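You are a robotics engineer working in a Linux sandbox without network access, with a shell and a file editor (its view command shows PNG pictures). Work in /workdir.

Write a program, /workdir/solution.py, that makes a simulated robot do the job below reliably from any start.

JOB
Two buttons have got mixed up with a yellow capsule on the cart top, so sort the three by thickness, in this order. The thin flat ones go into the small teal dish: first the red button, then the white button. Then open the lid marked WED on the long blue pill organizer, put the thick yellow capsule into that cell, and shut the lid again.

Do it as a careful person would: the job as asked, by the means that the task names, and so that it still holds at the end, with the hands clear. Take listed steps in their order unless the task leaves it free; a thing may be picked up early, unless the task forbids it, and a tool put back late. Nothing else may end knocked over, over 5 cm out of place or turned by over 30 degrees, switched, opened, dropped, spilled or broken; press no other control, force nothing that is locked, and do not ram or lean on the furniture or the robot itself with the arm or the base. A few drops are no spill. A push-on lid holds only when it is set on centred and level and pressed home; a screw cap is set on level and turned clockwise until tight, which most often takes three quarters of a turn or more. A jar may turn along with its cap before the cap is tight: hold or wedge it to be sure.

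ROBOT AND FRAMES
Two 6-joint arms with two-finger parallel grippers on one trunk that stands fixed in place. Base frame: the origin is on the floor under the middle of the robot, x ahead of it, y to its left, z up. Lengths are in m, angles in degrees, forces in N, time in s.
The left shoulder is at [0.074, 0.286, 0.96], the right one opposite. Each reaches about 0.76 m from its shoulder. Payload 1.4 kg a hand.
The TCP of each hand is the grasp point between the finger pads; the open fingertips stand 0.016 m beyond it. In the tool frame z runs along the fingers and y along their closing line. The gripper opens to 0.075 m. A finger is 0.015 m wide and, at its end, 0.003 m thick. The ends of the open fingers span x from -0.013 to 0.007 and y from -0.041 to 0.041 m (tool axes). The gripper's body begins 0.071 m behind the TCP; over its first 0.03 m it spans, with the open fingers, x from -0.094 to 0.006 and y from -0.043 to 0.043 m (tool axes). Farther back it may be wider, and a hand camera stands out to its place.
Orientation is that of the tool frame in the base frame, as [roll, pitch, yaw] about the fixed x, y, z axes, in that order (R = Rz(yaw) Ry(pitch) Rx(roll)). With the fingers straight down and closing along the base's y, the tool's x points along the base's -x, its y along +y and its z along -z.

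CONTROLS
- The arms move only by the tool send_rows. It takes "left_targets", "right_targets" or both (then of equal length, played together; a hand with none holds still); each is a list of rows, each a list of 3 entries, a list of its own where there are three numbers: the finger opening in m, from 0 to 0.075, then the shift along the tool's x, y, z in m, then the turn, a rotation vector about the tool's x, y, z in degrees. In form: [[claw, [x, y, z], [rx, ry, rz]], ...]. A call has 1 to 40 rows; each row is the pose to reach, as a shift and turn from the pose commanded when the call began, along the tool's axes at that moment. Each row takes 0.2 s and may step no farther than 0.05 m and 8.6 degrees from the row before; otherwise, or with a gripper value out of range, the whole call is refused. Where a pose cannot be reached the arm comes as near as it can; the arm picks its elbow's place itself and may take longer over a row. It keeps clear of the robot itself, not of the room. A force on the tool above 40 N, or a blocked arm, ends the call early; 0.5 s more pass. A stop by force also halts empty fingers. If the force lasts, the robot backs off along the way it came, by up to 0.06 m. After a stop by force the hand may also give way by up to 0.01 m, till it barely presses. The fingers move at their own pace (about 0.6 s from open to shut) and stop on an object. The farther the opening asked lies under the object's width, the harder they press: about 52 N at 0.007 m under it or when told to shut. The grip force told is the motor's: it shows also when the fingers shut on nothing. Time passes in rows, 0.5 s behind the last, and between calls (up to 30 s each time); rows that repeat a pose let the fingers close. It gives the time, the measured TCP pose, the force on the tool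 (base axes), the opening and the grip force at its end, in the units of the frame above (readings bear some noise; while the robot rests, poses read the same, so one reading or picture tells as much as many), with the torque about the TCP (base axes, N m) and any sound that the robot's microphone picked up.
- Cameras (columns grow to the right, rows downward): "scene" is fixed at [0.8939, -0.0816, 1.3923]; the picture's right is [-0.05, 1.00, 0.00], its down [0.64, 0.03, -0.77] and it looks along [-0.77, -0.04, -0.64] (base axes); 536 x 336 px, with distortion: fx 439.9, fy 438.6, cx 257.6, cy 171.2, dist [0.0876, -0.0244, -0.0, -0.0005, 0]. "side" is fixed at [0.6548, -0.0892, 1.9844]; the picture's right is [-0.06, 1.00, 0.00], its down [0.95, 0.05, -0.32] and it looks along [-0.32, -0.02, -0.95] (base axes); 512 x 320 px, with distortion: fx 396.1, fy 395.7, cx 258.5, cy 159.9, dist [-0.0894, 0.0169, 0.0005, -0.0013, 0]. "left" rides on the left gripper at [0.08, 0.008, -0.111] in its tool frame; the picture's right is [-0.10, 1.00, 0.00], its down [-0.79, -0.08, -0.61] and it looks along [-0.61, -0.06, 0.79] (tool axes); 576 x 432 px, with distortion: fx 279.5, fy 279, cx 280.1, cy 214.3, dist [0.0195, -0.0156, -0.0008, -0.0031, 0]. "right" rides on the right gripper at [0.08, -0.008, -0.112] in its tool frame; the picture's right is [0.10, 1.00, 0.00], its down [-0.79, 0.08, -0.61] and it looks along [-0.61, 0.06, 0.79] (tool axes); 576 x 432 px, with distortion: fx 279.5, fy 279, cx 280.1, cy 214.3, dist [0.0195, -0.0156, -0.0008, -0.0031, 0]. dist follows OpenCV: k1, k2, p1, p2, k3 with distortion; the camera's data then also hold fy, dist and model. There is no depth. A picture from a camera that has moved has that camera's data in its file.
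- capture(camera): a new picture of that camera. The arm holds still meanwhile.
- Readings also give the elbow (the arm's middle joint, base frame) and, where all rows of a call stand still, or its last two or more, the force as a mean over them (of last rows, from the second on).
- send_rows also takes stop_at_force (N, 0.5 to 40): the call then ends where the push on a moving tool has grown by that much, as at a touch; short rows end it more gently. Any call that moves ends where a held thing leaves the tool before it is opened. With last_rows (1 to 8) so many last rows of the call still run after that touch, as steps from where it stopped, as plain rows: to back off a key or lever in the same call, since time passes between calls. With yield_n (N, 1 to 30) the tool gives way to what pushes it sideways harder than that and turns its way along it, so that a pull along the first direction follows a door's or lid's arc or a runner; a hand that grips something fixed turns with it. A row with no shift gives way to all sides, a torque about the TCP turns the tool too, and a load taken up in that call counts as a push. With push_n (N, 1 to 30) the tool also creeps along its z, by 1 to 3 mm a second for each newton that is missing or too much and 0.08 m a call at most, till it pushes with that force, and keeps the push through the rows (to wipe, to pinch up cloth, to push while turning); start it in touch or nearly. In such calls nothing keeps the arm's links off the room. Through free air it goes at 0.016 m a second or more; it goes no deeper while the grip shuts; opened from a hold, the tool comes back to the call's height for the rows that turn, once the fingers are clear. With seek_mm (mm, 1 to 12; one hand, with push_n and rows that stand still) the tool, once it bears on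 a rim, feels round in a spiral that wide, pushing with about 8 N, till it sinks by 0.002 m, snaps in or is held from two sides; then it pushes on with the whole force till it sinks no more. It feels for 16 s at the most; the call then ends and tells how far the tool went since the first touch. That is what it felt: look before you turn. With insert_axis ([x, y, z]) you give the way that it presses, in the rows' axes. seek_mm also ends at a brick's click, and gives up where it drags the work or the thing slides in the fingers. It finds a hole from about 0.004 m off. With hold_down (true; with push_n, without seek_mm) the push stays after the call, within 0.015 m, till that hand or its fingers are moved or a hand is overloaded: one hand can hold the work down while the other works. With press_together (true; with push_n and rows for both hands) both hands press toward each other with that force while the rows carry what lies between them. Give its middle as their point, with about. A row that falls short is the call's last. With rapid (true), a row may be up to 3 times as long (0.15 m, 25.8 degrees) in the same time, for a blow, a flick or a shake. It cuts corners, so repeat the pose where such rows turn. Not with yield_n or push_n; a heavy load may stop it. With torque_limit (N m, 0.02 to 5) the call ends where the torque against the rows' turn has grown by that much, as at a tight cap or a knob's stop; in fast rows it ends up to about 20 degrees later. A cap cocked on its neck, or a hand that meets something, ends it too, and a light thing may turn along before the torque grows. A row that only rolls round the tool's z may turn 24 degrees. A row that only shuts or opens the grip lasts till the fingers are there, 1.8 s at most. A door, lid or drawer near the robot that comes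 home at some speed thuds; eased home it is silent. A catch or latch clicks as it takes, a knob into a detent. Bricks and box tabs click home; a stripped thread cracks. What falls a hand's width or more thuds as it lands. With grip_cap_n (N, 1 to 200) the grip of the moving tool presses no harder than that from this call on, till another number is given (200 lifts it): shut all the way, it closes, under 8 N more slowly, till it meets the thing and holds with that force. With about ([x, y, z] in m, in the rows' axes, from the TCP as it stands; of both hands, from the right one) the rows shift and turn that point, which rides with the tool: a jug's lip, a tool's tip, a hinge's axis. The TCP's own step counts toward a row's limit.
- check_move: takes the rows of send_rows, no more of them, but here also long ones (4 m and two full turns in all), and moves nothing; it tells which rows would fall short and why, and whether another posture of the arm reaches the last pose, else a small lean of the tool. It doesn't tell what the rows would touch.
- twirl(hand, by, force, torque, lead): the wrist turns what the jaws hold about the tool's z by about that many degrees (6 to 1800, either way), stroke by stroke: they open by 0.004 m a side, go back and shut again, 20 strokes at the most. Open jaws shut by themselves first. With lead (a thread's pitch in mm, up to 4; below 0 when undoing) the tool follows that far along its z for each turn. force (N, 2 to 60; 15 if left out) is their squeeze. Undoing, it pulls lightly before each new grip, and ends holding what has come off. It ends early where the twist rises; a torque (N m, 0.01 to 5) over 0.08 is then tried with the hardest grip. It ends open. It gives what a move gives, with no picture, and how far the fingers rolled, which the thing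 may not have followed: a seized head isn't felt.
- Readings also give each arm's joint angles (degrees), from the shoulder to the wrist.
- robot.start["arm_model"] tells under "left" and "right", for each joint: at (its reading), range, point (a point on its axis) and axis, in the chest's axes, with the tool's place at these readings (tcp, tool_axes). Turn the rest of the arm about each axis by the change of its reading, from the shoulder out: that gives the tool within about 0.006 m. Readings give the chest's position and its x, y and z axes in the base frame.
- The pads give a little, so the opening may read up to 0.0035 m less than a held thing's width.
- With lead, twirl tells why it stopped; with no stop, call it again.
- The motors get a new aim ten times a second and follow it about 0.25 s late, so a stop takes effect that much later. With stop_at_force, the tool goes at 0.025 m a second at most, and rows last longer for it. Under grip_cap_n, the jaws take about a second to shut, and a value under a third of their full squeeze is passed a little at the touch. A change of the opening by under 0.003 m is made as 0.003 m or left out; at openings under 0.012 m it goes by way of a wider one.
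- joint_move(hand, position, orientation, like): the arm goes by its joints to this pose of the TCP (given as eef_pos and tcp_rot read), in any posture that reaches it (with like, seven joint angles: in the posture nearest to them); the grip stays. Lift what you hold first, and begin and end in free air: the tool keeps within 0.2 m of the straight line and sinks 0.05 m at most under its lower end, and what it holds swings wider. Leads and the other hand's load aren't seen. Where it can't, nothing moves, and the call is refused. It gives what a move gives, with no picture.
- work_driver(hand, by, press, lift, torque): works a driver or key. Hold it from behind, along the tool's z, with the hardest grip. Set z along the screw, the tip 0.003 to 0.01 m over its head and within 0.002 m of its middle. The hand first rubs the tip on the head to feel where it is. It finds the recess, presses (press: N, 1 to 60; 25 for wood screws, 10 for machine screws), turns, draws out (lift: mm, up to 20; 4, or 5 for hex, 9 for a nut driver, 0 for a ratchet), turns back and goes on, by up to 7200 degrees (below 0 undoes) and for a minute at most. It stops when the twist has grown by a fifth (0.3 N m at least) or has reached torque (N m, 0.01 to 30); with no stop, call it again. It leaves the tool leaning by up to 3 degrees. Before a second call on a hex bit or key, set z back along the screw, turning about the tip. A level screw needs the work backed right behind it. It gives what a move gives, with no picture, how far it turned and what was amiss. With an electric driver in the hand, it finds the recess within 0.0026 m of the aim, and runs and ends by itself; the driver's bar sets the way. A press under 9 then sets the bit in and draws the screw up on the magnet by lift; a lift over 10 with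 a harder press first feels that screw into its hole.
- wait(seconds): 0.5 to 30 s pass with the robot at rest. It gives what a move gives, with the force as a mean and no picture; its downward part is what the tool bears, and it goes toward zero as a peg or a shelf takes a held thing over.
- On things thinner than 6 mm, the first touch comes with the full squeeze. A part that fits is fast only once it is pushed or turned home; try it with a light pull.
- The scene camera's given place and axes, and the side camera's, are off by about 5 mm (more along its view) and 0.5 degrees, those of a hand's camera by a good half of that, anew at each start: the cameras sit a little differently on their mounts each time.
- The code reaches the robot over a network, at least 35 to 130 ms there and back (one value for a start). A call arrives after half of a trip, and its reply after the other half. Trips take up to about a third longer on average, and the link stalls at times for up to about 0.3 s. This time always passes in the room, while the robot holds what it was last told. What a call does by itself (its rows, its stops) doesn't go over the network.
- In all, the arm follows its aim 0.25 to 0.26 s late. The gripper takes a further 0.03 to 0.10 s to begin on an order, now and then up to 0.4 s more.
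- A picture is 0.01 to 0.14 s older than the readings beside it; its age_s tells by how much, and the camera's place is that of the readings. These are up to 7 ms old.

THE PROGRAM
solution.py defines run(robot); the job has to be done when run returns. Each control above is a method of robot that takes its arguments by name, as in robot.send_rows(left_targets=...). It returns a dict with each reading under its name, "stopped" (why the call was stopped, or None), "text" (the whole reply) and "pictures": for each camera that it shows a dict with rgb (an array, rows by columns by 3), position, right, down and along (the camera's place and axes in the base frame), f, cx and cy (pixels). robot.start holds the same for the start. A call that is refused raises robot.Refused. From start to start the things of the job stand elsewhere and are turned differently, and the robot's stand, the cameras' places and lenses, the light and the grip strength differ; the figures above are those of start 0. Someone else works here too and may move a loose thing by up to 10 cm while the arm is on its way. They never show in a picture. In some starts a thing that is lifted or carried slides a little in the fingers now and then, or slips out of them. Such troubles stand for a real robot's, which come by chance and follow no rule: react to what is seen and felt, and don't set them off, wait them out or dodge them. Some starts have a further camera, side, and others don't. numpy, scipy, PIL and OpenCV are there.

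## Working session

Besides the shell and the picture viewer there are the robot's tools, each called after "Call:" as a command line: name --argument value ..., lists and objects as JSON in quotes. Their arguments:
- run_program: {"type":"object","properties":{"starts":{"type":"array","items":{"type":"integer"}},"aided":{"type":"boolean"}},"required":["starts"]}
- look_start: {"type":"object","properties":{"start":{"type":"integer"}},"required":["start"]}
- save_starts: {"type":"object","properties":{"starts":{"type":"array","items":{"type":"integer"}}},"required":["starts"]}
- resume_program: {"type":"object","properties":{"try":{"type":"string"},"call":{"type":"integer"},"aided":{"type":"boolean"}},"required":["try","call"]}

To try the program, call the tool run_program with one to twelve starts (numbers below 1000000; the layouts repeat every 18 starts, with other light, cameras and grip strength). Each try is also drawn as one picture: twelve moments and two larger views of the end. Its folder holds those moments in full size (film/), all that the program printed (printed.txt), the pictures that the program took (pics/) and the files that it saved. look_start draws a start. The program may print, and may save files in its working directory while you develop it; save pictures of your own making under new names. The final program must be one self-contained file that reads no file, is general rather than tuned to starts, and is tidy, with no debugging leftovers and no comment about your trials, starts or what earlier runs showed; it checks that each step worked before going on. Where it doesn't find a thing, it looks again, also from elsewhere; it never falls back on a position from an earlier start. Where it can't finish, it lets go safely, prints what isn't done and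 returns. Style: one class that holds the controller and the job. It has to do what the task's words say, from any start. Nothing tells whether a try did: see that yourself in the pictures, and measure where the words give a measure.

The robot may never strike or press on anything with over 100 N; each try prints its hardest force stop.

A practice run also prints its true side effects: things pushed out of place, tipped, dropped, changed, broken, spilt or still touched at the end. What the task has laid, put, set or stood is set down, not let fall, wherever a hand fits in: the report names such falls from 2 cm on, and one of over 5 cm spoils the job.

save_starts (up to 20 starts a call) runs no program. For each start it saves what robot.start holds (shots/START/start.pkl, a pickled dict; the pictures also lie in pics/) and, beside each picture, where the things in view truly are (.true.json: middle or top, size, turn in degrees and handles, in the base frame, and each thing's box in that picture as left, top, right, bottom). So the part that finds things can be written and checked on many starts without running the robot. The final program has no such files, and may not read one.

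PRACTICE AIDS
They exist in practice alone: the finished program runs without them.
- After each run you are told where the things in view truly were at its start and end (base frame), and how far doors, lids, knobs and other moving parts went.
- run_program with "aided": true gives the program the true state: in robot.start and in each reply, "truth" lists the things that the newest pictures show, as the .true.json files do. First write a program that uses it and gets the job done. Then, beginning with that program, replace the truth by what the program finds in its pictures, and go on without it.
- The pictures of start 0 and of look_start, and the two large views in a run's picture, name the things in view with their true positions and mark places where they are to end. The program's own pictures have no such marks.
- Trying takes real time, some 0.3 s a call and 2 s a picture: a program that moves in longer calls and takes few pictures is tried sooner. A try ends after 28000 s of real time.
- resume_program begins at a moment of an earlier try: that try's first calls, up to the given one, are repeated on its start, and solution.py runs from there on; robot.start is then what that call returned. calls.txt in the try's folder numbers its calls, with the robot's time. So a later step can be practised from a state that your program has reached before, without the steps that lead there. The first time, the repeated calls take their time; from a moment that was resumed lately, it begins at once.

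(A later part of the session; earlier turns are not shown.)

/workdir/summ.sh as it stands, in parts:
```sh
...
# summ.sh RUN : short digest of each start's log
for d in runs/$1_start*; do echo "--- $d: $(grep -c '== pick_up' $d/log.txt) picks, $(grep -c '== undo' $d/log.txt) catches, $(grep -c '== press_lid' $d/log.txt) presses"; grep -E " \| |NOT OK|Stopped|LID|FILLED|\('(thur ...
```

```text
truly, at the end (base frame, m): coat button middle [0.493, -0.165, 0.807], turned 0.0 degrees; pill dish middle [0.507, -0.163, 0.81], turned 165.0 degrees; coat button middle [0.522, -0.158, 0.807], turned -39.0 degrees; morning pill organizer wednesday lid middle [0.497, 0.071, 0.826], turned to -0.0 degrees (shut 0.0, open 110.0); morning pill organizer wednesday cell top [0.502, 0.071, 0.804], turned -91.0 degrees; microwave timer middle [0.383, 0.37, 0.93], turned to 0.0 degrees (shut 0.0, open 200.0); microwave power dial middle [0.383, 0.37, 1.04], turned to 180.0 degrees (shut 0.0, open 180.0); cart leaf bracket middle [0.339, 0.384, 0.733], turned to 0.0 degrees (shut 0.0, open 90.0); morning pill organizer sunday lid middle [0.499, 0.178, 0.826], turned to -0.0 degrees (shut 0.0, open 110.0); morning pill organizer monday lid middle [0.498, 0.142, 0.826], turned to -0.0 degrees (shut 0.0, open 110.0); morning pill organizer tuesday lid middle [0.498, 0.106, 0.826], turned to -0.0 degrees (shut 0.0, open 110.0); morning pill organizer middle [0.502, 0.071, 0.812], turned -91.0 degrees; morning pill organizer saturday lid middle [0.495, -0.036, 0.826], turned to -0.0 degrees (shut 0.0, open 110.0); morning pill organizer thursday lid middle [0.496, 0.035, 0.826], turned to -0.0 degrees (shut 0.0, open 110.0); microwave door middle [0.403, 0.626, 0.972], turned to 0.0 degrees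 (shut 0.0, open 100.0); utensil carousel turntable middle [0.5, 0.518, 1.148], turned to 0.0 degrees (shut 0.0, open 360.0)
truly, parts that move: morning pill organizer wednesday lid turns from 0 (shut) to 110 (open) degrees: -0 at the start, -0 to 105.3 on the way, -0 at the end; microwave power dial turns from 0 (shut) to 180 (open) degrees: 180 at the start, 180 to 180 on the way, 180 at the end; microwave timer turns from 0 (shut) to 200 (open) degrees: 0 at the start, 0 to 0 on the way, 0 at the end; morning pill organizer tuesday lid turns from 0 (shut) to 110 (open) degrees: -0 at the start, -0 to -0 on the way, -0 at the end; morning pill organizer monday lid turns from 0 (shut) to 110 (open) degrees: -0 at the start, -0 to -0 on the way, -0 at the end; morning pill organizer sunday lid turns from 0 (shut) to 110 (open) degrees: -0 at the start, -0 to -0 on the way, -0 at the end; morning pill organizer thursday lid turns from 0 (shut) to 110 (open) degrees: -0 at the start, -0 to -0 on the way, -0 at the end; morning pill organizer saturday lid turns from 0 (shut) to 110 (open) degrees: -0 at the start, -0 to -0 on the way, -0 at the end
KEYS calls 171 cpu 40

start 26: the program ran to its end; ended at 431 s after 187 calls; force stops 0; side effects: none; picture: runs/044_start26/film.png
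truly, at the start (base frame, m): coat button middle [0.393, 0.104, 0.802], turned -163.0 degrees; pill dish middle [0.575, -0.138, 0.81], turned -54.0 degrees; coat button middle [0.385, 0.058, 0.802], turned -109.0 degrees; morning pill organizer wednesday lid middle [0.465, 0.113, 0.826], turned to -0.0 degrees (shut 0.0, open 110.0); fish oil capsule middle [0.389, 0.224, 0.805], turned -31.0 degrees; morning pill organizer wednesday cell top [0.47, 0.113, 0.804], turned -90.0 degrees; microwave power dial middle [0.383, 0.37, 1.04], turned to 180.0 degrees (shut 0.0, open 180.0); microwave timer middle [0.383, 0.37, 0.93], turned to 0.0 degrees (shut 0.0, open 200.0); morning pill organizer sunday lid middle [0.465, 0.22, 0.826], turned to -0.0 degrees (shut 0.0, open 110.0); morning pill organizer monday lid middle [0.465, 0.184, 0.826], turned to -0.0 degrees (shut 0.0, open 110.0); morning pill organizer saturday lid middle [0.465, 0.006, 0.826], turned to -0.0 degrees (shut 0.0, open 110.0); morning pill organizer tuesday lid middle [0.465, 0.149, 0.826], turned to -0.0 degrees (shut 0.0, open 110.0); morning pill organizer friday lid middle [0.465, 0.041, 0.826], turned to -0.0 degrees (shut 0.0, open 110.0); morning pill organizer thursday lid middle [0.465, 0.077, 0.826], turned to -0.0 degrees (shut 0.0, open 110.0); morning pill organizer middle [0.47, 0.113, 0.812], turned -90.0 degrees; cart leaf bracket middle [0.339, 0.384, 0.733], turned to 0.0 degrees (shut 0.0, open 90.0)
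truly, at the end (base frame, m): coat button middle [0.593, -0.129, 0.807], turned -164.0 degrees; pill dish middle [0.575, -0.135, 0.81], turned -55.0 degrees; coat button middle [0.56, -0.138, 0.807], turned -110.0 degrees; morning pill organizer wednesday lid middle [0.471, 0.116, 0.826], turned to -0.0 degrees (shut 0.0, open 110.0); fish oil capsule middle [0.48, 0.117, 0.809], turned 0.0 degrees; morning pill organizer wednesday cell top [0.476, 0.116, 0.804], turned -91.0 degrees; morning pill organizer sunday lid middle [0.473, 0.223, 0.826], turned to -0.0 degrees (shut 0.0, open 110.0); morning pill organizer monday lid middle [0.472, 0.187, 0.826], turned to -0.0 degrees (shut 0.0, open 110.0); cart leaf bracket middle [0.339, 0.384, 0.733], turned to 0.0 degrees (shut 0.0, open 90.0); morning pill organizer tuesday lid middle [0.472, 0.152, 0.826], turned to -0.0 degrees (shut 0.0, open 110.0); morning pill organizer middle [0.476, 0.116, 0.812], turned -91.0 degrees; morning pill organizer thursday lid middle [0.471, 0.08, 0.826], turned to -0.0 degrees (shut 0.0, open 110.0); morning pill organizer friday lid middle [0.47, 0.045, 0.826], turned to -0.0 degrees (shut 0.0, open 110.0); morning pill organizer saturday lid middle [0.47, 0.009, 0.826], turned to -0.0 degrees (shut 0.0, open 110.0); microwave middle [0.591, 0.57, 0.967], turned -90.0 degrees; cart drop leaf middle [0.315, 0.35, 0.539], turned to -0.0 degrees (shut 0.0, open 90.0)
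truly, parts that move: morning pill organizer wednesday lid turns from 0 (shut) to 110 (open) degrees: -0 at the start, -0 to 106.3 on the way, -0 at the end; microwave power dial turns from 0 (shut) to 180 (open) degrees: 180 at the start, 180 to 180 on the way, 180 at the end; microwave timer turns from 0 (shut) to 200 (open) degrees: 0 at the start, 0 to 0 on the way, 0 at the end; morning pill organizer sunday lid turns from 0 (shut) to 110 (open) degrees: -0 at the start, -0 to -0 on the way, -0 at the end; morning pill organizer monday lid turns from 0 (shut) to 110 (open) degrees: -0 at the start, -0 to -0 on the way, -0 at the end; morning pill organizer saturday lid turns from 0 (shut) to 110 (open) degrees: -0 at the start, -0 to -0 on the way, -0 at the end; morning pill organizer tuesday lid turns from 0 (shut) to 110 (open) degrees: -0 at the start, -0 to -0 on the way, -0 at the end; morning pill organizer friday lid turns from 0 (shut) to 110 (open) degrees: -0 at the start, -0 to -0 on the way, -0 at the end
KEYS calls 187 cpu 42

start 29: the program ran to its end; ended at 423 s after 180 calls; force stops 0; side effects: none; picture: runs/044_start29/film.png
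truly, at the start (base frame, m): coat button middle [0.39, 0.104, 0.802], turned 83.0 degrees; pill dish middle [0.405, -0.16, 0.81], turned -120.0 degrees; coat button middle [0.387, -0.053, 0.802], turned -30.0 degrees; morning pill organizer wednesday lid middle [0.442, 0.07, 0.826], turned to -0.0 degrees (shut 0.0, open 110.0); fish oil capsule middle [0.354, 0.134, 0.805], turned 91.0 degrees; morning pill organizer wednesday cell top [0.447, 0.07, 0.804], turned -90.0 degrees; microwave power dial middle [0.383, 0.37, 1.04], turned to 180.0 degrees (shut 0.0, open 180.0); microwave door middle [0.403, 0.626, 0.972], turned to 0.0 degrees (shut 0.0, open 100.0); morning pill organizer saturday lid middle [0.442, -0.037, 0.826], turned to -0.0 degrees (shut 0.0, open 110.0); morning pill organizer friday lid middle [0.442, -0.002, 0.826], turned to -0.0 degrees (shut 0.0, open 110.0); morning pill organizer thursday lid middle [0.442, 0.034, 0.826], turned to -0.0 degrees (shut 0.0, open 110.0); morning pill organizer middle [0.447, 0.07, 0.812], turned -90.0 degrees; cart leaf bracket middle [0.339, 0.384, 0.733], turned to 0.0 degrees (shut 0.0, open 90.0); morning pill organizer tuesday lid middle [0.442, 0.106, 0.826], turned to -0.0 degrees (shut 0.0, open 110.0); morning pill organizer monday lid middle [0.442, 0.141, 0.826], turned to -0.0 degrees (shut 0.0, open 110.0); morning pill organizer sunday lid middle [0.442, 0.177, 0.826], turned to -0.0 degrees (shut 0.0, open 110.0)
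truly, at the end (base frame, m): coat button middle [0.427, -0.157, 0.807], turned 82.0 degrees; pill dish middle [0.406, -0.16, 0.81], turned -120.0 degrees; coat button middle [0.39, -0.165, 0.807], turned -30.0 degrees; morning pill organizer wednesday lid middle [0.448, 0.07, 0.826], turned to -0.0 degrees (shut 0.0, open 110.0); fish oil capsule middle [0.46, 0.058, 0.808], turned -12.0 degrees; morning pill organizer wednesday cell top [0.453, 0.07, 0.804], turned -92.0 degrees; morning pill organizer sunday lid middle [0.451, 0.177, 0.826], turned to -0.0 degrees (shut 0.0, open 110.0); cart leaf bracket middle [0.339, 0.384, 0.733], turned to 0.0 degrees (shut 0.0, open 90.0); morning pill organizer monday lid middle [0.45, 0.141, 0.826], turned to -0.0 degrees (shut 0.0, open 110.0); morning pill organizer tuesday lid middle [0.449, 0.106, 0.826], turned to -0.0 degrees (shut 0.0, open 110.0); morning pill organizer middle [0.453, 0.07, 0.812], turned -92.0 degrees; morning pill organizer saturday lid middle [0.444, -0.037, 0.826], turned to -0.0 degrees (shut 0.0, open 110.0); morning pill organizer thursday lid middle [0.447, 0.034, 0.826], turned to -0.0 degrees (shut 0.0, open 110.0); morning pill organizer friday lid middle [0.445, -0.001, 0.826], turned to -0.0 degrees (shut 0.0, open 110.0); microwave middle [0.591, 0.57, 0.967], turned -90.0 degrees; cart drop leaf middle [0.315, 0.35, 0.539], turned to -0.0 degrees (shut 0.0, open 90.0)
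truly, parts that move: morning pill organizer wednesday lid turns from 0 (shut) to 110 (open) degrees: -0 at the start, -0 to 107.3 on the way, -0 at the end; microwave power dial turns from 0 (shut) to 180 (open) degrees: 180 at the start, 180 to 180 on the way, 180 at the end; microwave door turns from 0 (shut) to 100 (open) degrees: 0 at the start, 0 to 0 on the way, 0 at the end; morning pill organizer saturday lid turns from 0 (shut) to 110 (open) degrees: -0 at the start, -0 to -0 on the way, -0 at the end; morning pill organizer friday lid turns from 0 (shut) to 110 (open) degrees: -0 at the start, -0 to -0 on the way, -0 at the end; morning pill organizer thursday lid turns from 0 (shut) to 110 (open) degrees: -0 at the start, -0 to -0 on the way, -0 at the end; cart leaf bracket turns from 0 (shut) to 90 (open) degrees: 0 at the start, 0 to 0 on the way, 0 at the end; morning pill organizer tuesday lid turns from 0 (shut) to 110 (open) degrees: -0 at the start, -0 to -0 on the way, -0 at the end
KEYS calls 180 cpu 41

start 31: the program ran to its end; ended at 496 s after 208 calls; force stops 0; side effects: none; picture: runs/044_start31/film.png
truly, at the start (base frame, m): coat button middle [0.425, 0.043, 0.802], turned -52.0 degrees; pill dish middle [0.495, -0.109, 0.81], turned 78.0 degrees; coat button middle [0.367, -0.085, 0.802], turned -178.0 degrees; morning pill organizer wednesday lid middle [0.497, 0.12, 0.826], turned to -0.0 degrees (shut 0.0, open 110.0); fish oil capsule middle [0.397, 0.105, 0.805], turned 53.0 degrees; morning pill organizer wednesday cell top [0.502, 0.12, 0.804], turned -90.0 degrees; morning pill organizer tuesday lid middle [0.497, 0.156, 0.826], turned to -0.0 degrees (shut 0.0, open 110.0); morning pill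 organizer monday lid middle [0.497, 0.191, 0.826], turned to -0.0 degrees (shut 0.0, open 110.0); morning pill organizer thursday lid middle [0.497, 0.084, 0.826], turned to -0.0 degrees (shut 0.0, open 110.0); morning pill organizer sunday lid middle [0.497, 0.227, 0.826], turned to -0.0 degrees (shut 0.0, open 110.0); morning pill organizer friday lid middle [0.497, 0.048, 0.826], turned to -0.0 degrees (shut 0.0, open 110.0); morning pill organizer middle [0.502, 0.12, 0.812], turned -90.0 degrees; morning pill organizer saturday lid middle [0.497, 0.013, 0.826], turned to -0.0 degrees (shut 0.0, open 110.0); cart leaf bracket middle [0.339, 0.434, 0.733], turned to 0.0 degrees (shut 0.0, open 90.0)
truly, at the end (base frame, m): coat button middle [0.483, -0.112, 0.807], turned -52.0 degrees; pill dish middle [0.496, -0.112, 0.81], turned 77.0 degrees; coat button middle [0.514, -0.111, 0.807], turned -133.0 degrees; morning pill organizer wednesday lid middle [0.503, 0.121, 0.826], turned to -0.0 degrees (shut 0.0, open 110.0); fish oil capsule middle [0.514, 0.115, 0.809], turned 6.0 degrees; morning pill organizer wednesday cell top [0.508, 0.121, 0.804], turned -92.0 degrees; cart leaf bracket middle [0.339, 0.434, 0.733], turned to 0.0 degrees (shut 0.0, open 90.0); morning pill organizer sunday lid middle [0.506, 0.228, 0.826], turned to -0.0 degrees (shut 0.0, open 110.0); morning pill organizer monday lid middle [0.505, 0.192, 0.826], turned to -0.0 degrees (shut 0.0, open 110.0); morning pill organizer tuesday lid middle [0.504, 0.156, 0.826], turned to -0.0 degrees (shut 0.0, open 110.0); morning pill organizer middle [0.508, 0.121, 0.812], turned -92.0 degrees; morning pill organizer thursday lid middle [0.502, 0.085, 0.826], turned to -0.0 degrees (shut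 0.0, open 110.0); morning pill organizer friday lid middle [0.501, 0.049, 0.826], turned to -0.0 degrees (shut 0.0, open 110.0); morning pill organizer saturday lid middle [0.5, 0.014, 0.826], turned to -0.0 degrees (shut 0.0, open 110.0); utensil carousel turntable middle [0.5, 0.568, 1.148], turned to 0.0 degrees (shut 0.0, open 360.0); microwave door middle [0.403, 0.676, 0.972], turned to 0.0 degrees (shut 0.0, open 100.0)
truly, parts that move: morning pill organizer wednesday lid turns from 0 (shut) to 110 (open) degrees: -0 at the start, -0 to 102 on the way, -0 at the end; morning pill organizer tuesday lid turns from 0 (shut) to 110 (open) degrees: -0 at the start, -0 to -0 on the way, -0 at the end; morning pill organizer monday lid turns from 0 (shut) to 110 (open) degrees: -0 at the start, -0 to -0 on the way, -0 at the end; morning pill organizer thursday lid turns from 0 (shut) to 110 (open) degrees: -0 at the start, -0 to -0 on the way, -0 at the end; morning pill organizer sunday lid turns from 0 (shut) to 110 (open) degrees: -0 at the start, -0 to -0 on the way, -0 at the end; morning pill organizer friday lid turns from 0 (shut) to 110 (open) degrees: -0 at the start, -0 to -0 on the way, -0 at the end; morning pill organizer saturday lid turns from 0 (shut) to 110 (open) degrees: -0 at the start, -0 to -0 on the way, -0 at the end; cart leaf bracket turns from 0 (shut) to 90 (open) degrees: 0 at the start, 0 to 0 on the way, 0 at the end
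KEYS calls 208 cpu 61

start 32: the program ran to its end; ended at 489 s after 210 calls; force stops 0; side effects: none; picture: runs/044_start32/film.png
truly, at the start (base frame, m): coat button middle [0.37, -0.097, 0.802], turned -134.0 degrees; pill dish middle [0.47, -0.213, 0.81], turned 0.0 degrees; coat button middle [0.382, -0.186, 0.802], turned 93.0 degrees; morning pill organizer wednesday lid middle [0.465, -0.023, 0.826], turned to -0.0 degrees (shut 0.0, open 110.0); fish oil capsule middle [0.38, -0.044, 0.805], turned -148.0 degrees; morning pill organizer wednesday cell top [0.47, -0.023, 0.804], turned -90.0 degrees; morning pill organizer saturday lid middle [0.465, -0.13, 0.826], turned to -0.0 degrees (shut 0.0, open 110.0); morning pill organizer sunday lid middle [0.465, 0.084, 0.826], turned to -0.0 degrees (shut 0.0, open 110.0); morning pill organizer monday lid middle [0.465, 0.048, 0.826], turned to -0.0 degrees (shut 0.0, open 110.0); microwave power dial middle [0.383, 0.32, 1.04], turned to 180.0 degrees (shut 0.0, open 180.0); morning pill organizer tuesday lid middle [0.465, 0.013, 0.826], turned to -0.0 degrees (shut 0.0, open 110.0); morning pill organizer friday lid middle [0.465, -0.095, 0.826], turned to -0.0 degrees (shut 0.0, open 110.0); microwave timer middle [0.383, 0.32, 0.93], turned to 0.0 degrees (shut 0.0, open 200.0); morning pill organizer thursday lid middle [0.465, -0.059, 0.826], turned to -0.0 degrees (shut 0.0, open 110.0); morning pill organizer middle [0.47, -0.023, 0.812], turned -90.0 degrees; cart leaf bracket middle [0.339, 0.334, 0.733], turned to 0.0 degrees (shut 0.0, open 90.0)
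truly, at the end (base frame, m): coat button middle [0.454, -0.213, 0.807], turned -134.0 degrees; pill dish middle [0.47, -0.213, 0.81], turned 0.0 degrees; coat button middle [0.489, -0.214, 0.807], turned 95.0 degrees; morning pill organizer wednesday lid middle [0.47, -0.023, 0.826], turned to -0.0 degrees (shut 0.0, open 110.0); morning pill organizer wednesday cell top [0.475, -0.023, 0.804], turned -92.0 degrees; morning pill organizer sunday lid middle [0.473, 0.084, 0.826], turned to -0.0 degrees (shut 0.0, open 110.0); microwave power dial middle [0.383, 0.32, 1.04], turned to 180.0 degrees (shut 0.0, open 180.0); morning pill organizer monday lid middle [0.472, 0.048, 0.826], turned to -0.0 degrees (shut 0.0, open 110.0); microwave middle [0.591, 0.52, 0.967], turned -90.0 degrees; microwave cord middle [0.75, 0.164, 0.812]; morning pill organizer tuesday lid middle [0.471, 0.013, 0.826], turned to -0.0 degrees (shut 0.0, open 110.0); morning pill organizer middle [0.475, -0.023, 0.812], turned -92.0 degrees; morning pill organizer saturday lid middle [0.467, -0.13, 0.826], turned to -0.0 degrees (shut 0.0, open 110.0); morning pill organizer thursday lid middle [0.469, -0.059, 0.826], turned to -0.0 degrees (shut 0.0, open 110.0); morning pill organizer friday lid middle [0.468, -0.094, 0.826], turned to -0.0 degrees (shut 0.0, open 110.0); utensil carousel turntable middle [0.5, 0.468, 1.148], turned to 0.0 degrees (shut 0.0, open 360.0)
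truly, parts that move: morning pill organizer wednesday lid turns from 0 (shut) to 110 (open) degrees: -0 at the start, -0 to 107.2 on the way, -0 at the end; morning pill organizer saturday lid turns from 0 (shut) to 110 (open) degrees: -0 at the start, -0 to -0 on the way, -0 at the end; morning pill organizer sunday lid turns from 0 (shut) to 110 (open) degrees: -0 at the start, -0 to -0 on the way, -0 at the end; morning pill organizer monday lid turns from 0 (shut) to 110 (open) degrees: -0 at the start, -0 to -0 on the way, -0 at the end; microwave power dial turns from 0 (shut) to 180 (open) degrees: 180 at the start, 180 to 180 on the way, 180 at the end; morning pill organizer tuesday lid turns from 0 (shut) to 110 (open) degrees: -0 at the start, -0 to -0 on the way, -0 at the end; morning pill organizer friday lid turns from 0 (shut) to 110 (open) degrees: -0 at the start, -0 to -0 on the way, -0 at the end; microwave timer turns from 0 (shut) to 200 (open) degrees: 0 at the start, 0 to 0 on the way, 0 at the end
KEYS calls 210 cpu 50

start 34: the program ran to its end; ended at 469 s after 200 calls; force stops 0; side effects: none; picture: runs/044_start34/film.png
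truly, at the start (base frame, m): coat button middle [0.458, 0.04, 0.802], turned -12.0 degrees; pill dish middle [0.533, -0.215, 0.81], turned 16.0 degrees; coat button middle [0.434, -0.13, 0.802], turned -117.0 degrees; morning pill organizer wednesday lid middle [0.515, 0.075, 0.826], turned to -0.0 degrees (shut 0.0, open 110.0); fish oil capsule middle [0.416, 0.123, 0.805], turned 26.0 degrees; morning pill organizer wednesday cell top [0.52, 0.075, 0.804], turned -90.0 degrees; microwave power dial middle [0.433, 0.32, 1.04], turned to 180.0 degrees (shut 0.0, open 180.0); microwave timer middle [0.433, 0.32, 0.93], turned to 0.0 degrees (shut 0.0, open 200.0); morning pill organizer sunday lid middle [0.515, 0.182, 0.826], turned to -0.0 degrees (shut 0.0, open 110.0); morning pill organizer monday lid middle [0.515, 0.146, 0.826], turned to -0.0 degrees (shut 0.0, open 110.0); morning pill organizer tuesday lid middle [0.515, 0.111, 0.826], turned to -0.0 degrees (shut 0.0, open 110.0); morning pill organizer thursday lid middle [0.515, 0.039, 0.826], turned to -0.0 degrees (shut 0.0, open 110.0); morning pill organizer middle [0.52, 0.075, 0.812], turned -90.0 degrees; morning pill organizer saturday lid middle [0.515, -0.032, 0.826], turned to -0.0 degrees (shut 0.0, open 110.0); morning pill organizer friday lid middle [0.515, 0.003, 0.826], turned to -0.0 degrees (shut 0.0, open 110.0); cart leaf bracket middle [0.389, 0.334, 0.733], turned to 0.0 degrees (shut 0.0, open 90.0)
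truly, at the end (base frame, m): coat button middle [0.553, -0.215, 0.807], turned -11.0 degrees; pill dish middle [0.533, -0.215, 0.81], turned 15.0 degrees; coat button middle [0.517, -0.211, 0.807], turned -117.0 degrees; morning pill organizer wednesday lid middle [0.519, 0.075, 0.826], turned to -0.0 degrees (shut 0.0, open 110.0); fish oil capsule middle [0.529, 0.068, 0.808], turned 7.0 degrees; morning pill organizer wednesday cell top [0.524, 0.075, 0.804], turned -91.0 degrees; microwave timer middle [0.433, 0.32, 0.93], turned to 0.0 degrees (shut 0.0, open 200.0); microwave power dial middle [0.433, 0.32, 1.04], turned to 180.0 degrees (shut 0.0, open 180.0); cart leaf bracket middle [0.389, 0.334, 0.733], turned to 0.0 degrees (shut 0.0, open 90.0); morning pill organizer sunday lid middle [0.52, 0.182, 0.826], turned to -0.0 degrees (shut 0.0, open 110.0); morning pill organizer monday lid middle [0.52, 0.147, 0.826], turned to -0.0 degrees (shut 0.0, open 110.0); morning pill organizer tuesday lid middle [0.519, 0.111, 0.826], turned to -0.0 degrees (shut 0.0, open 110.0); microwave door middle [0.453, 0.576, 0.972], turned to 0.0 degrees (shut 0.0, open 100.0); morning pill organizer middle [0.524, 0.075, 0.812], turned -91.0 degrees; morning pill organizer thursday lid middle [0.518, 0.04, 0.826], turned to -0.0 degrees (shut 0.0, open 110.0); morning pill organizer saturday lid middle [0.517, -0.032, 0.826], turned to -0.0 degrees (shut 0.0, open 110.0)
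truly, parts that move: morning pill organizer wednesday lid turns from 0 (shut) to 110 (open) degrees: -0 at the start, -0 to 108 on the way, -0 at the end; microwave power dial turns from 0 (shut) to 180 (open) degrees: 180 at the start, 180 to 180 on the way, 180 at the end; microwave timer turns from 0 (shut) to 200 (open) degrees: 0 at the start, 0 to 0 on the way, 0 at the end; morning pill organizer sunday lid turns from 0 (shut) to 110 (open) degrees: -0 at the start, -0 to -0 on the way, -0 at the end; morning pill organizer monday lid turns from 0 (shut) to 110 (open) degrees: -0 at the start, -0 to -0 on the way, -0 at the end; morning pill organizer tuesday lid turns from 0 (shut) to 110 (open) degrees: -0 at the start, -0 to -0 on the way, -0 at the end; morning pill organizer thursday lid turns from 0 (shut) to 110 (open) degrees: -0 at the start, -0 to -0 on the way, -0 at the end; morning pill organizer saturday lid turns from 0 (shut) to 110 (open) degrees: -0 at the start, -0 to -0 on the way, -0 at the end
KEYS calls 200 cpu 44

start 35: the program ran to its end; ended at 435 s after 184 calls; force stops 0; side effects: none; picture: runs/044_start35/film.png
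truly, at the start (base frame, m): coat button middle [0.39, 0.004, 0.802], turned 67.0 degrees; pill dish middle [0.568, -0.217, 0.81], turned 80.0 degrees; coat button middle [0.372, -0.065, 0.802], turned 68.0 degrees; morning pill organizer wednesday lid middle [0.444, 0.02, 0.826], turned to -0.0 degrees (shut 0.0, open 110.0); fish oil capsule middle [0.394, 0.097, 0.805], turned 33.0 degrees; morning pill organizer wednesday cell top [0.449, 0.02, 0.804], turned -90.0 degrees; microwave power dial middle [0.383, 0.32, 1.04], turned to 180.0 degrees (shut 0.0, open 180.0); morning pill organizer saturday lid middle [0.444, -0.087, 0.826], turned to -0.0 degrees (shut 0.0, open 110.0); morning pill organizer monday lid middle [0.444, 0.091, 0.826], turned to -0.0 degrees (shut 0.0, open 110.0); morning pill organizer friday lid middle [0.444, -0.052, 0.826], turned to -0.0 degrees (shut 0.0, open 110.0); morning pill organizer sunday lid middle [0.444, 0.127, 0.826], turned to -0.0 degrees (shut 0.0, open 110.0); microwave timer middle [0.383, 0.32, 0.93], turned to 0.0 degrees (shut 0.0, open 200.0); morning pill organizer tuesday lid middle [0.444, 0.056, 0.826], turned to -0.0 degrees (shut 0.0, open 110.0); morning pill organizer thursday lid middle [0.444, -0.016, 0.826], turned to -0.0 degrees (shut 0.0, open 110.0); morning pill organizer middle [0.449, 0.02, 0.812], turned -90.0 degrees; cart leaf bracket middle [0.339, 0.334, 0.733], turned to 0.0 degrees (shut 0.0, open 90.0)
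truly, at the end (base frame, m): coat button middle [0.588, -0.217, 0.807], turned 63.0 degrees; pill dish middle [0.568, -0.216, 0.81], turned 80.0 degrees; coat button middle [0.553, -0.216, 0.807], turned 68.0 degrees; morning pill organizer wednesday lid middle [0.451, 0.02, 0.826], turned to -0.0 degrees (shut 0.0, open 110.0); morning pill organizer wednesday cell top [0.456, 0.02, 0.804], turned -92.0 degrees; microwave timer middle [0.383, 0.32, 0.93], turned to 0.0 degrees (shut 0.0, open 200.0); microwave power dial middle [0.383, 0.32, 1.04], turned to 180.0 degrees (shut 0.0, open 180.0); cart leaf bracket middle [0.339, 0.334, 0.733], turned to 0.0 degrees (shut 0.0, open 90.0); morning pill organizer sunday lid middle [0.455, 0.127, 0.826], turned to -0.0 degrees (shut 0.0, open 110.0); morning pill organizer saturday lid middle [0.447, -0.087, 0.826], turned to -0.0 degrees (shut 0.0, open 110.0); morning pill organizer monday lid middle [0.454, 0.091, 0.826], turned to -0.0 degrees (shut 0.0, open 110.0); morning pill organizer tuesday lid middle [0.452, 0.056, 0.826], turned to -0.0 degrees (shut 0.0, open 110.0); microwave door middle [0.403, 0.576, 0.972], turned to 0.0 degrees (shut 0.0, open 100.0); morning pill organizer friday lid middle [0.448, -0.051, 0.826], turned to -0.0 degrees (shut 0.0, open 110.0); morning pill organizer thursday lid middle [0.45, -0.016, 0.826], turned to -0.0 degrees (shut 0.0, open 110.0); utensil carousel turntable middle [0.5, 0.468, 1.148], turned to 0.0 degrees (shut 0.0, open 360.0)
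truly, parts that move: morning pill organizer wednesday lid turns from 0 (shut) to 110 (open) degrees: -0 at the start, -0 to 104.8 on the way, -0 at the end; microwave power dial turns from 0 (shut) to 180 (open) degrees: 180 at the start, 180 to 180 on the way, 180 at the end; morning pill organizer saturday lid turns from 0 (shut) to 110 (open) degrees: -0 at the start, -0 to -0 on the way, -0 at the end; morning pill organizer monday lid turns from 0 (shut) to 110 (open) degrees: -0 at the start, -0 to -0 on the way, -0 at the end; morning pill organizer friday lid turns from 0 (shut) to 110 (open) degrees: -0 at the start, -0 to -0 on the way, -0 at the end; morning pill organizer sunday lid turns from 0 (shut) to 110 (open) degrees: -0 at the start, -0 to -0 on the way, -0 at the end; microwave timer turns from 0 (shut) to 200 (open) degrees: 0 at the start, 0 to 0 on the way, 0 at the end; morning pill organizer tuesday lid turns from 0 (shut) to 110 (open) degrees: -0 at the start, -0 to -0 on the way, -0 at the end
KEYS calls 184 cpu 41
```

```bash
cd /workdir; for d in runs/044*; do echo -n "$d: picks $(grep -c '== pick_up' $d/log.txt) catch $(grep -c '== undo' $d/log.txt) press $(grep -c '== press_lid' $d/log.txt) sq: "; grep -E "grip \((np.float64\()?0.008[0-9]*\)?, 7" $d/log.txt | sed -E 's/.*-> ([0-9.]+) ([0-9.]+).*/\1 \2;/' | tr '\n' ' '; grep FILLED $d/log.txt | tr -s ' ' | tr '\n' ' '; echo; grep -E " \| |NOT OK|Stopped|UNCAL" $d/log.txt | grep -v click | cut -c1-130 | sed 's/the commanded pose.*//' | head -5; done
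```

```text
runs/044_start20: picks 4 catch 1 press 2 sq: 0.0085 4.9; 0.0088 3.3;  FILLED True [([0.479, 0.058, 0.809], -1.0)] 
#3 look right err [-3.6 10.   2.6  0.5 -1.2  4.5] A org[-1.2  4.5] whi[ 0.2 -0.4] cap[-0.1 -0.2] UNCAL
#66 look left err [-1.2 15.5  4.8  0.2  0.9 -0.7] A org[-1.8  6.6] dis[ 1.2 -1.8] red[ 1.8 -3.2] whi[ 2.  -3.5] cap[ 0.4 -0.7] UNC
#69 look left err [-1.2 16.8  3.4  0.6  0.7 -0.5] A org[-1.6  5.8] whi[ 1.9 -3.5] cap[-0.2  0.3] UNCAL
   #124 |  stopped in row 4 (left hand): the held thing left the tool; 
   #207 |  stopped in row 17 (left hand): the arm was blocked (hand on something outside); the comman 
runs/044_start21: picks 4 catch 1 press 2 sq: 0.0085 6.9; 0.009 2.9;  FILLED True [([0.507, 0.021, 0.809], -2.0)] 
#3 look right err [ 0.5  0.   9.9 -4.1 -0.5 -2.8] A org[ 4.  -1.4] dis[-11.3  -0.9] red[-2.8  6. ] whi[-6.1  5.9] cap[0.7 3.6] UNC
#5 look right err [ 3.4 -0.1  9.6 -4.1 -0.7 -2.9] A org[ 3.5 -0.3] dis[-11.2  -2.4] red[-3.2  4.8] whi[-6.4  4.3] cap[0.8 2.4] UNC
#58 look left err [ 7.5  4.4 12.6 -1.6 -1.2 -5.1] A org[5.9 2.2] dis[-6.3 -1.8] red[-5.8 -2.3] whi[-5.9 -4.2] cap[-0.8  1.9] UNCAL
   #115 |  stopped in row 1 (left hand): the held thing left the tool; 
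runs/044_start22: picks 3 catch 1 press 2 sq: 0.0087 3.0;  FILLED True [([0.479, 0.118, 0.809], 175.0)] 
#56 look left err [ 1.1 15.6  2.8  1.4  0.  -0.6] A org[4.3 7.6] dis[-0.2 -0.7] red[ 0.3 -2.4] whi[ 0.9 -3.4] cap[0.4 0.7] UNCAL
#59 look left err [ 1.2 15.5  1.4  1.5  0.2 -0.5] A org[4.6 7.6] red[ 0.2 -3.4] whi[-0.1 -2.5] UNCAL
   #92 |  stopped in row 1 (left hand): the held thing left the tool; 
   #126 |  stopped in row 3 (left hand): the held thing left the tool; 
runs/044_start23: picks 4 catch 1 press 2 sq: 0.0085 5.0;  FILLED True [([0.486, 0.097, 0.808], 119.0)] 
#71 look left err [-8.2 -0.1 -8.2  1.   1.4  1.2] A org[-7.8 -7.2] whi[-0.  -4.4] cap[ 0.4 -0.3] UNCAL
#74 look left err [ -7.5  -0.2 -10.3   0.3   2.    1.1] A org[-8.4 -7.1] UNCAL
   #107 |  stopped in row 2 (left hand): the held thing left the tool; 
   #185 |  stopped in row 31 (left hand): the arm was blocked; 
#187 t=428.8 left tip to [260. 280. 150.] miss [ 25.5 -32.1   0.7] 2.8deg F [-0.1, -0.1, -0.3] NOT OK
runs/044_start24: picks 3 catch 1 press 2 sq: 0.0087 3.9;  FILLED True [([0.473, 0.194, 0.809], 164.0)] 
#65 look left err [ 3.7  1.7  1.5 -2.7  0.2  1.2] A org[4.2 1. ] dis[-2.6 -3.2] red[-1.5 -2.4] whi[-1.6 -2.9] cap[1.2 1.8] UNCAL
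   #100 |  stopped in row 1 (left hand): the held thing left the tool; 
runs/044_start25: picks 3 catch 1 press 2 sq: 0.0086 2.8;  FILLED True [([0.501, 0.067, 0.809], 158.0)] 
#58 look left err [ 7.3  7.6 12.5  3.6 -1.1 -1.7] A org[6.1 2.2] dis[ 1.7 -2.2] red[ 2.1 -2.5] whi[ 2.7 -3. ] UNCAL
   #91 |  stopped in row 2 (left hand): the held thing left the tool; 
   #123 |  stopped in row 3 (left hand): the held thing left the tool; 
runs/044_start26: picks 3 catch 1 press 2 sq: 0.0086 4.9;  FILLED True [([0.48, 0.117, 0.809], 0.0)] 
#70 look left err [-11.9  -2.6   1.2  -1.4  -0.7   1.2] A org[-9.7 -1.6] dis[ 3.  -3.7] red[ 3.  -4.3] whi[ 3.5 -5.3] cap[ 1.3 -0.
   #103 |  stopped in row 1 (left hand): the held thing left the tool; 
runs/044_start29: picks 3 catch 1 press 2 sq: 0.009 2.9;  FILLED True [([0.46, 0.058, 0.808], -12.0)] 
#3 look right err [-14.7   1.1  -1.9   1.4   0.8  -1.2] A org[-17.3  -1.3] red[0.8 0.7] whi[ 1.  -1.5] cap[0.5 0.9] UNCAL
#68 look left err [-14.5  -2.8   1.8   0.8  -2.5  -3. ] A org[-17.   -0.1] dis[-0.3 -2. ] red[ 0.9 -2.1] whi[ 1.  -3.2] cap[0.2 0.
   #101 |  stopped in row 1 (left hand): the held thing left the tool; 
runs/044_start31: picks 7 catch 1 press 2 sq: 0.0086 4.3;  FILLED True [([0.513, 0.115, 0.809], 6.0)] 
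#90 look left err [-0.8 -0.6  0.6  0.2 -2.5 -4. ] A org[ 0.1 -0.4] dis[-0.2 -2.5] red[ 0.2 -3.3] whi[ 1.3 -3.4] cap[-0.6  0.3] UNC
   #123 |  stopped in row 2 (left hand): the held thing left the tool; 
runs/044_start32: picks 4 catch 1 press 2 sq: 0.0088 3.6; 0.0088 2.6;  FILLED True [([0.473, -0.02, 0.808], -174.0)] 
#3 look right err [ 7.9 -2.3 -9.4 -0.2  1.5 -0.4] A org[5.2 0.5] dis[ 0.8 -1.2] red[ 0.3 -0.4] whi[ 1.4 -2.4] cap[0.9 0.9] UNCAL
#67 look left err [ 7.4 18.2 -5.2  2.9  1.9 -0.6] A org[ 6.3 -0.2] dis[ 1.4 -0.7] red[ 1.4 -1.1] whi[ 1.8 -1.7] cap[0.9 1.1] UNCAL
#70 look left err [ 8.7 18.8 -9.   3.1  2.3 -0.3] A org[ 5.9 -0.8] whi[ 1.1 -1.1] UNCAL
   #126 |  stopped in row 2 (left hand): the held thing left the tool; 
   #208 |  stopped in row 37 (left hand): the arm was blocked; 
runs/044_start34: picks 4 catch 1 press 2 sq: 0.0094 0.2; 0.0088 0.3; 0.0095 0.0; 0.0082 1.8;  FILLED True [([0.529, 0.068, 0.808], 6.0)] 
#72 look left err [0.  4.  0.5 0.6 1.3 2. ] A org[0.3 0.9] red[ 0.2 -1.3] whi[-0.  -1.4] cap[-0.2 -0.9] UNCAL
#75 look left err [-0.7  4.2 -3.2 -0.1  1.2  1.7] A org[1.1 0.7] UNCAL
   #108 |  stopped in row 3 (left hand): the held thing left the tool; 
   #194 |  stopped in row 17 (left hand): the arm was blocked (hand on something outside); the comman 
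runs/044_start35: picks 3 catch 1 press 2 sq: 0.0082 4.6;  FILLED True [([0.453, 0.017, 0.808], -8.0)] 
#3 look right err [ 3.  -5.3 -6.7 -1.2  0.3  1.4] A org[ 1.2 -1. ] dis[ 1.6 -1. ] red[ 0.6 -0.2] whi[ 0.7 -0.8] cap[-0.3 -0.2] UNC
   #29 | ["right hand out of reach, approached as far as the arm can: row 1 (row 1: the arm can't take that pose from this posture
#60 look left err [ 2.2 -3.2 -8.2 -0.3 -0.9 -0.9] A org[2.9 0.1] red[ 1.1 -2.5] whi[ 0.6 -3.4] cap[-1.1 -0.8] UNCAL
   #94 |  stopped in row 2 (left hand): the held thing left the tool; 
   #130 |  stopped in row 8 (left hand): the held thing left the tool; 
```

```bash
cd /workdir && f() { sed -E 's/np.float64//; s/org \[\(\[/org [/' | cut -c1-175; }; echo S23; sed -n '/== press_lid/,$p' runs/044_start23/log.txt | grep -v plan | f | tail -24; echo S20;  sed -n '/== press_lid/,$p' runs/044_start20/log.txt | grep -v plan | f | tail -12
```

```text
S23
#166 t=384.3 left tip to [457.5  95.8  49.6] miss [-0.  -0.5 -0.7] 0.2deg F [-4.0, 2.2, -0.5] 
#167 t=386.7 left tip to [457.5  95.8  29.6] miss [ 2.1 -1.6  5.2] 0.5deg F [-0.7, 0.5, 0.9] 
#168 bear left [ 0.6 -0.  -5. ] F [-0.4, 0.5, 4.1] tip [-10.7   0.2  33.4] org [0.475, 0.101, 0.812], -91.0, 0)] lid [3.4] 
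#169 bear left [ 1.1 -0.  -9. ] F [0.1, -0.8, 8.4] tip [-10.6   0.1  32.4] org [0.475, 0.101, 0.812], -91.0, 0)] lid [2.8] 
   #170 | ['heard: click']  click
#170 bear left [  1.6  -0.1 -13. ] F [-3.0, 1.0, 12.0] tip [-11.2   0.6  29.3] org [0.475, 0.101, 0.812], -91.0, 0)] lid [-0.0] 
#171 bear left [ 0.4 -0.  -3. ] F [0.4, -1.1, 5.0] tip [-10.7   0.3  31.4] org [0.475, 0.101, 0.812], -91.0, 0)] lid [-0.0] 
#172 t=396.6 left tip to [459.8  95.7  81.4] miss [ 0.1 -0.8 -0.6] 0.3deg F [-0.3, -0.3, -1.4] 
== press_lid -0.0357 #172
#173 left grip (0.0, 20.0) -> 0.0 2.9 tip [-10.5  -1.   81. ] org [0.475, 0.101, 0.812], -91.0, 0)] lid [-0.0] 
#174 t=400.2 left tip to [456.3  60.2  49.6] miss [-0.7  1.6  1.4] 0.5deg F [-5.7, 4.2, -0.3] 
#175 t=401.8 left tip to [456.3  60.2  49.6] miss [ 1.5 -0.5  0.5] 0.7deg F [-4.9, 3.1, -0.9] 
#176 t=403.4 left tip to [456.3  60.2  49.6] miss [ 2.  -0.2  0. ] 0.4deg F [-1.3, -0.6, 0.5] 
#177 t=404.9 left tip to [456.3  60.2  49.6] miss [ 0.4 -0.   0.7] 0.3deg F [3.0, -1.7, -0.5] 
#178 t=407.5 left tip to [456.3  60.2  29.6] miss [-0.5 -0.4  2.5] 0.2deg F [0.2, 0.1, 1.9] 
#179 bear left [ 0.6 -0.  -5. ] F [-3.0, 1.3, 5.3] tip [-14.6 -34.8  31.1] org [0.475, 0.101, 0.812], -91.0, 0)] lid [-0.0] 
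#180 bear left [ 1.1 -0.  -9. ] F [-1.5, 0.6, 10.8] tip [-14.4 -34.3  30.3] org [0.475, 0.101, 0.812], -91.0, 0)] lid [-0.0] 
#181 bear left [  1.6  -0.1 -13. ] F [-2.2, 0.7, 12.9] tip [-14.8 -34.2  29.2] org [0.475, 0.101, 0.812], -91.0, 0)] lid [-0.0] 
#182 bear left [  2.   -0.1 -17. ] F [0.4, -1.3, 18.8] tip [-15.  -34.1  28.3] org [0.475, 0.101, 0.812], -91.0, 0)] lid [-0.0] 
#183 bear left [ 0.4 -0.  -3. ] F [0.9, -0.7, 5.7] tip [-14.3 -34.9  31.6] org [0.475, 0.101, 0.812], -91.0, 0)] lid [-0.0] 
#184 t=420.2 left tip to [456.2  60.5  81.6] miss [ 0.3 -0.7  0.6] 0.5deg F [-1.0, -0.3, -1.9] 
   #185 |  stopped in row 31 (left hand): the arm was blocked; the commanded pose is now the measured 
#187 relax left F [-0.1, -0.1, -0.3] org [0.475, 0.101, 0.812], -91.0, 0)] lid [-0.0] 
#187 t=428.8 left tip to [260. 280. 150.] miss [ 25.5 -32.1   0.7] 2.8deg F [-0.1, -0.1, -0.3] NOT OK
S20
#201 bear left [ 1.1 -0.1 -9. ] F [1.1, -1.4, 11.0] tip [-12.8 -33.4  30.6] org [0.479, 0.06, 0.812], -92.0, 0)] lid [-0.0] 
#202 bear left [  1.6  -0.1 -13. ] F [-3.7, 2.5, 13.5] tip [-12.9 -33.3  29.5] org [0.479, 0.06, 0.812], -92.0, 0)] lid [-0.0] 
#203 bear left [  2.   -0.1 -17. ] F [-3.3, 2.1, 17.0] tip [-12.9 -33.1  28.4] org [0.479, 0.06, 0.812], -92.0, 0)] lid [-0.0] 
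#204 bear left [  2.5  -0.1 -21. ] F [-5.7, 1.6, 16.6] tip [-13.  -33.2  28.4] org [0.479, 0.06, 0.812], -92.0, 0)] lid [-0.0] 
#205 bear left [  3.1  -0.2 -26. ] F [-1.4, -0.3, 18.8] tip [-13.  -33.2  28.5] org [0.479, 0.06, 0.812], -92.0, 0)] lid [-0.0] 
#206 bear left [  3.7  -0.2 -31. ] F [-3.9, 0.8, 17.4] tip [-12.9 -33.1  28.4] org [0.479, 0.06, 0.812], -92.0, 0)] lid [-0.0] 
   #207 |  stopped in row 17 (left hand): the arm was blocked (hand on something outside); the comman 
#209 relax left F [1.9, -1.3, -0.2] org [0.479, 0.06, 0.812], -92.0, 0)] lid [-0.0] 
#209 bear left [  4.3  -0.2 -36. ] F [1.9, -1.3, -0.2] tip [-13.1 -34.7  32.7] org [0.479, 0.06, 0.812], -92.0, 0)] lid [-0.0] 
#210 bear left [ 0.4 -0.  -3. ] F [2.1, -1.8, 4.9] tip [-13.3 -34.2  31.9] org [0.479, 0.06, 0.812], -92.0, 0)] lid [-0.0] 
#211 t=498.4 left tip to [464.5  36.9  81.9] miss [-0.5  0.   1.7] 0.7deg F [-0.6, 1.8, -1.6] 
#212 t=507.1 left tip to [260. 280. 150.] miss [-1.7  0.7  0. ] 0.5deg F [1.6, -1.2, 0.8] 
```

```bash
cd /workdir && f() { sed -E 's/np.float64//; s/org \[\(\[/org [/' | cut -c1-150; }; sed -n '/== sort_button/,/== open_lid/p' runs/044_start31/log.txt | grep -E "==|look|AT|grip|\|" | f | head -70
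```

```text
== sort_button red button #6
== pick_up red button #6
#8 look right err [-4.4  1.7  0.8 -0.1 -0.9  3.2] A org[ 1. -4.] dis[-0.6 -0.5] red[0.2 0.2] cap[-0.4  0.1]
#9 right grip (0.046,) -> 0.046 0.1 tip [-81.8 -99.9 115.2] 
#11 look right err [-2.9 -0.1 -0.3  0.1 -1.3  3. ] A org[ 0.6 -3.7] dis[-0.7 -0.2] red[0.1 0.5] cap[-0.5  0.1]
#13 look right err [-2.2 -0.1 -1.3  0.3 -1.3  3.1] A org[ 0.3 -3.8] red[0.1 0.7]
#18 right grip (0.0, 25.0) -> 0.0237 21.8 tip [-76.3 -75.5   1. ] 
#20 look right err [-3.  -0.3 -0.   0.2 -1.1  3. ] A org[ 0.9 -3.2] dis[-0.8 -1. ]
== put_in_dish red button #20
   #21 AT coat button [0.425, -0.028, 0.843] -51.0
   #22 AT coat button [0.482, -0.11, 0.843] -51.0
#23 look right err [-3.  -0.6  1.3 -0.  -1.4  3.2] A org[ 0.9 -3.4] dis[-0.7 -0.4]
#27 right grip (0.034,) -> 0.0338 0.0 tip [ -20.3 -228.4    6.7] 
#30 look right err [-3.4  0.1  1.1 -0.4 -1.8  2.8] A org[ 0.2 -3.1] dis[-0.2 -0. ] red[-0.1 -0.3]
== sort_button white button #30
== pick_up white button #30
#32 look right err [-3.7  0.6  0.7  0.2 -1.2  3. ] A org[ 0.5 -3.2] dis[-0.6  0. ] red[-0.1 -1. ] whi[ 0.3 -1.6] cap[-0.4 -0.2]
#33 right grip (0.046,) -> 0.0458 0.0 tip [-80.6 -99.9 122.9] 
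#35 look right err [-3.7  0.2  1.3 -0.3 -1.9  3. ] A org[ 0.5 -3.1] dis[-0.6 -0.3] red[-0.4 -0.5]
== pick_up white button #35
#37 look right err [-4.4  0.8  1.  -0.3 -2.1  3. ] A org[ 0.6 -3.4] dis[-0.4 -0.1] red[-0.  -0.4]
#39 look right err [-3.9  1.1  0.5  0.2 -1.2  3. ] A org[ 0.3 -3.1] dis[-0.4 -0.2] red[ 0.4 -1.3] whi[ 0.5 -1.8] cap[-0.4 -0.2]
#40 right grip (0.046,) -> 0.0458 0.1 tip [-83.1 -97.2 118.3] 
#42 look right err [-3.   0.4  1.6 -0.5 -2.   2.9] A org[ 0.2 -3.3] dis[-0.3  0.1] red[-0.3 -0.3]
== pick_up white button #42
#44 look right err [-4.   0.7  1.  -0.2 -1.9  3.1] A org[ 0.5 -3.2] dis[-0.3 -0.3] red[-0.2 -0.4]
#46 look right err [-4.1  1.1  0.5  0.2 -1.1  3.1] A org[ 0.4 -3.1] dis[-0.4 -0.2] red[ 0.2 -1.1] whi[ 0.6 -1.9] cap[-0.4 -0.1]
#47 right grip (0.036,) -> 0.0356 0.1 tip [-79.9 -98.6 117.4] 
#49 look right err [-5.   1.1  1.6 -0.1 -1.6  3.2] A org[ 0.5 -3.2] dis[-0.2 -0.2] red[ 0.6 -1. ]
== pick_up white button #49
#51 look right err [-4.   0.2  1.5 -0.4 -2.   2.9] A org[ 0.3 -3. ] dis[-0.1 -0.2] red[ 0.2 -0.5]
#53 look right err [-3.8  1.   0.6  0.2 -1.1  3.1] A org[ 0.3 -3.1] dis[-0.3 -0.1] red[ 0.3 -1.2] cap[-0.3 -0.2]
#55 look right err [-3.7  0.3  1.4 -0.5 -1.1  2.9] A org[ 0.1 -2.4]
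#57 look right err [-4.5  0.7  1.7 -0.7 -0.9  3.3] A org[ 1.  -2.8]
#59 look right err [-3.4  1.4  2.7  0.1 -1.2  3.2] A org[ 0.2 -3.4] dis[-0.4 -0.7] red[ 0.2 -0.9] whi[-0.1  0.4] cap[-0.   0.1]
#60 right grip (0.046,) -> 0.0458 0.1 tip [-112.7 -221.5  120.5] 
   #61 AT coat button [0.437, -0.051, 0.802] -176.0
#62 look right err [-4.1  0.4  2.5  0.1 -1.2  2.8]  org[ 0.4 -3.4] red[ 0.4 -1.3]
== pick_up white button #62
#64 look right err [-4.4  1.6  2.1 -0.1 -1.5  2.8] A org[-0.1 -5.2] dis[1. 1.] red[1.2 0.8] whi[1.  2.4] cap[-0.4  1.5]
#65 right grip (0.046,) -> 0.0458 0.0 tip [-156.8 -204.2  119. ] 
#67 look right err [-5.3  2.6  1.4  0.3 -0.7  3.1] A org[ 0.7 -3.8] red[ 0.2 -1.9] whi[ 0.3 -0.2]
#69 look right err [-5.2  1.7  2.5  0.4 -0.2  2.9] A org[ 0.7 -3.3] whi[ 0.2 -0.3]
#76 right grip (0.0, 25.0) -> 0.0239 21.9 tip [ -65.  -172.5    4.2] 
#78 look right err [-5.3  1.9  2.   0.6  0.1  3.1] A org[ 0.7 -3.3] whi[ 155.2 -113. ]
== put_in_dish white button #78
   #79 AT coat button [0.508, -0.112, 0.838] -128.0
#80 look right err [-5.1 -0.8  4.5 -1.2 -0.4  3.5] A org[ 1.  -1.8] dis[-0.3 -2.3] red[-0.4 -2.7]
   #83 AT coat button [0.514, -0.109, 0.808] -132.0
#84 right grip (0.034,) -> 0.0338 0.1 tip [  13.3 -229.6    9.6] 
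#87 look right err [-5.9 -0.3  3.8  0.4 -2.2  3.5] A org[ 1.5 -0.3] dis[-1.9 -2.5] red[-2.  -2.5] whi[-0.7 -2.2]
== open_lid #87
```

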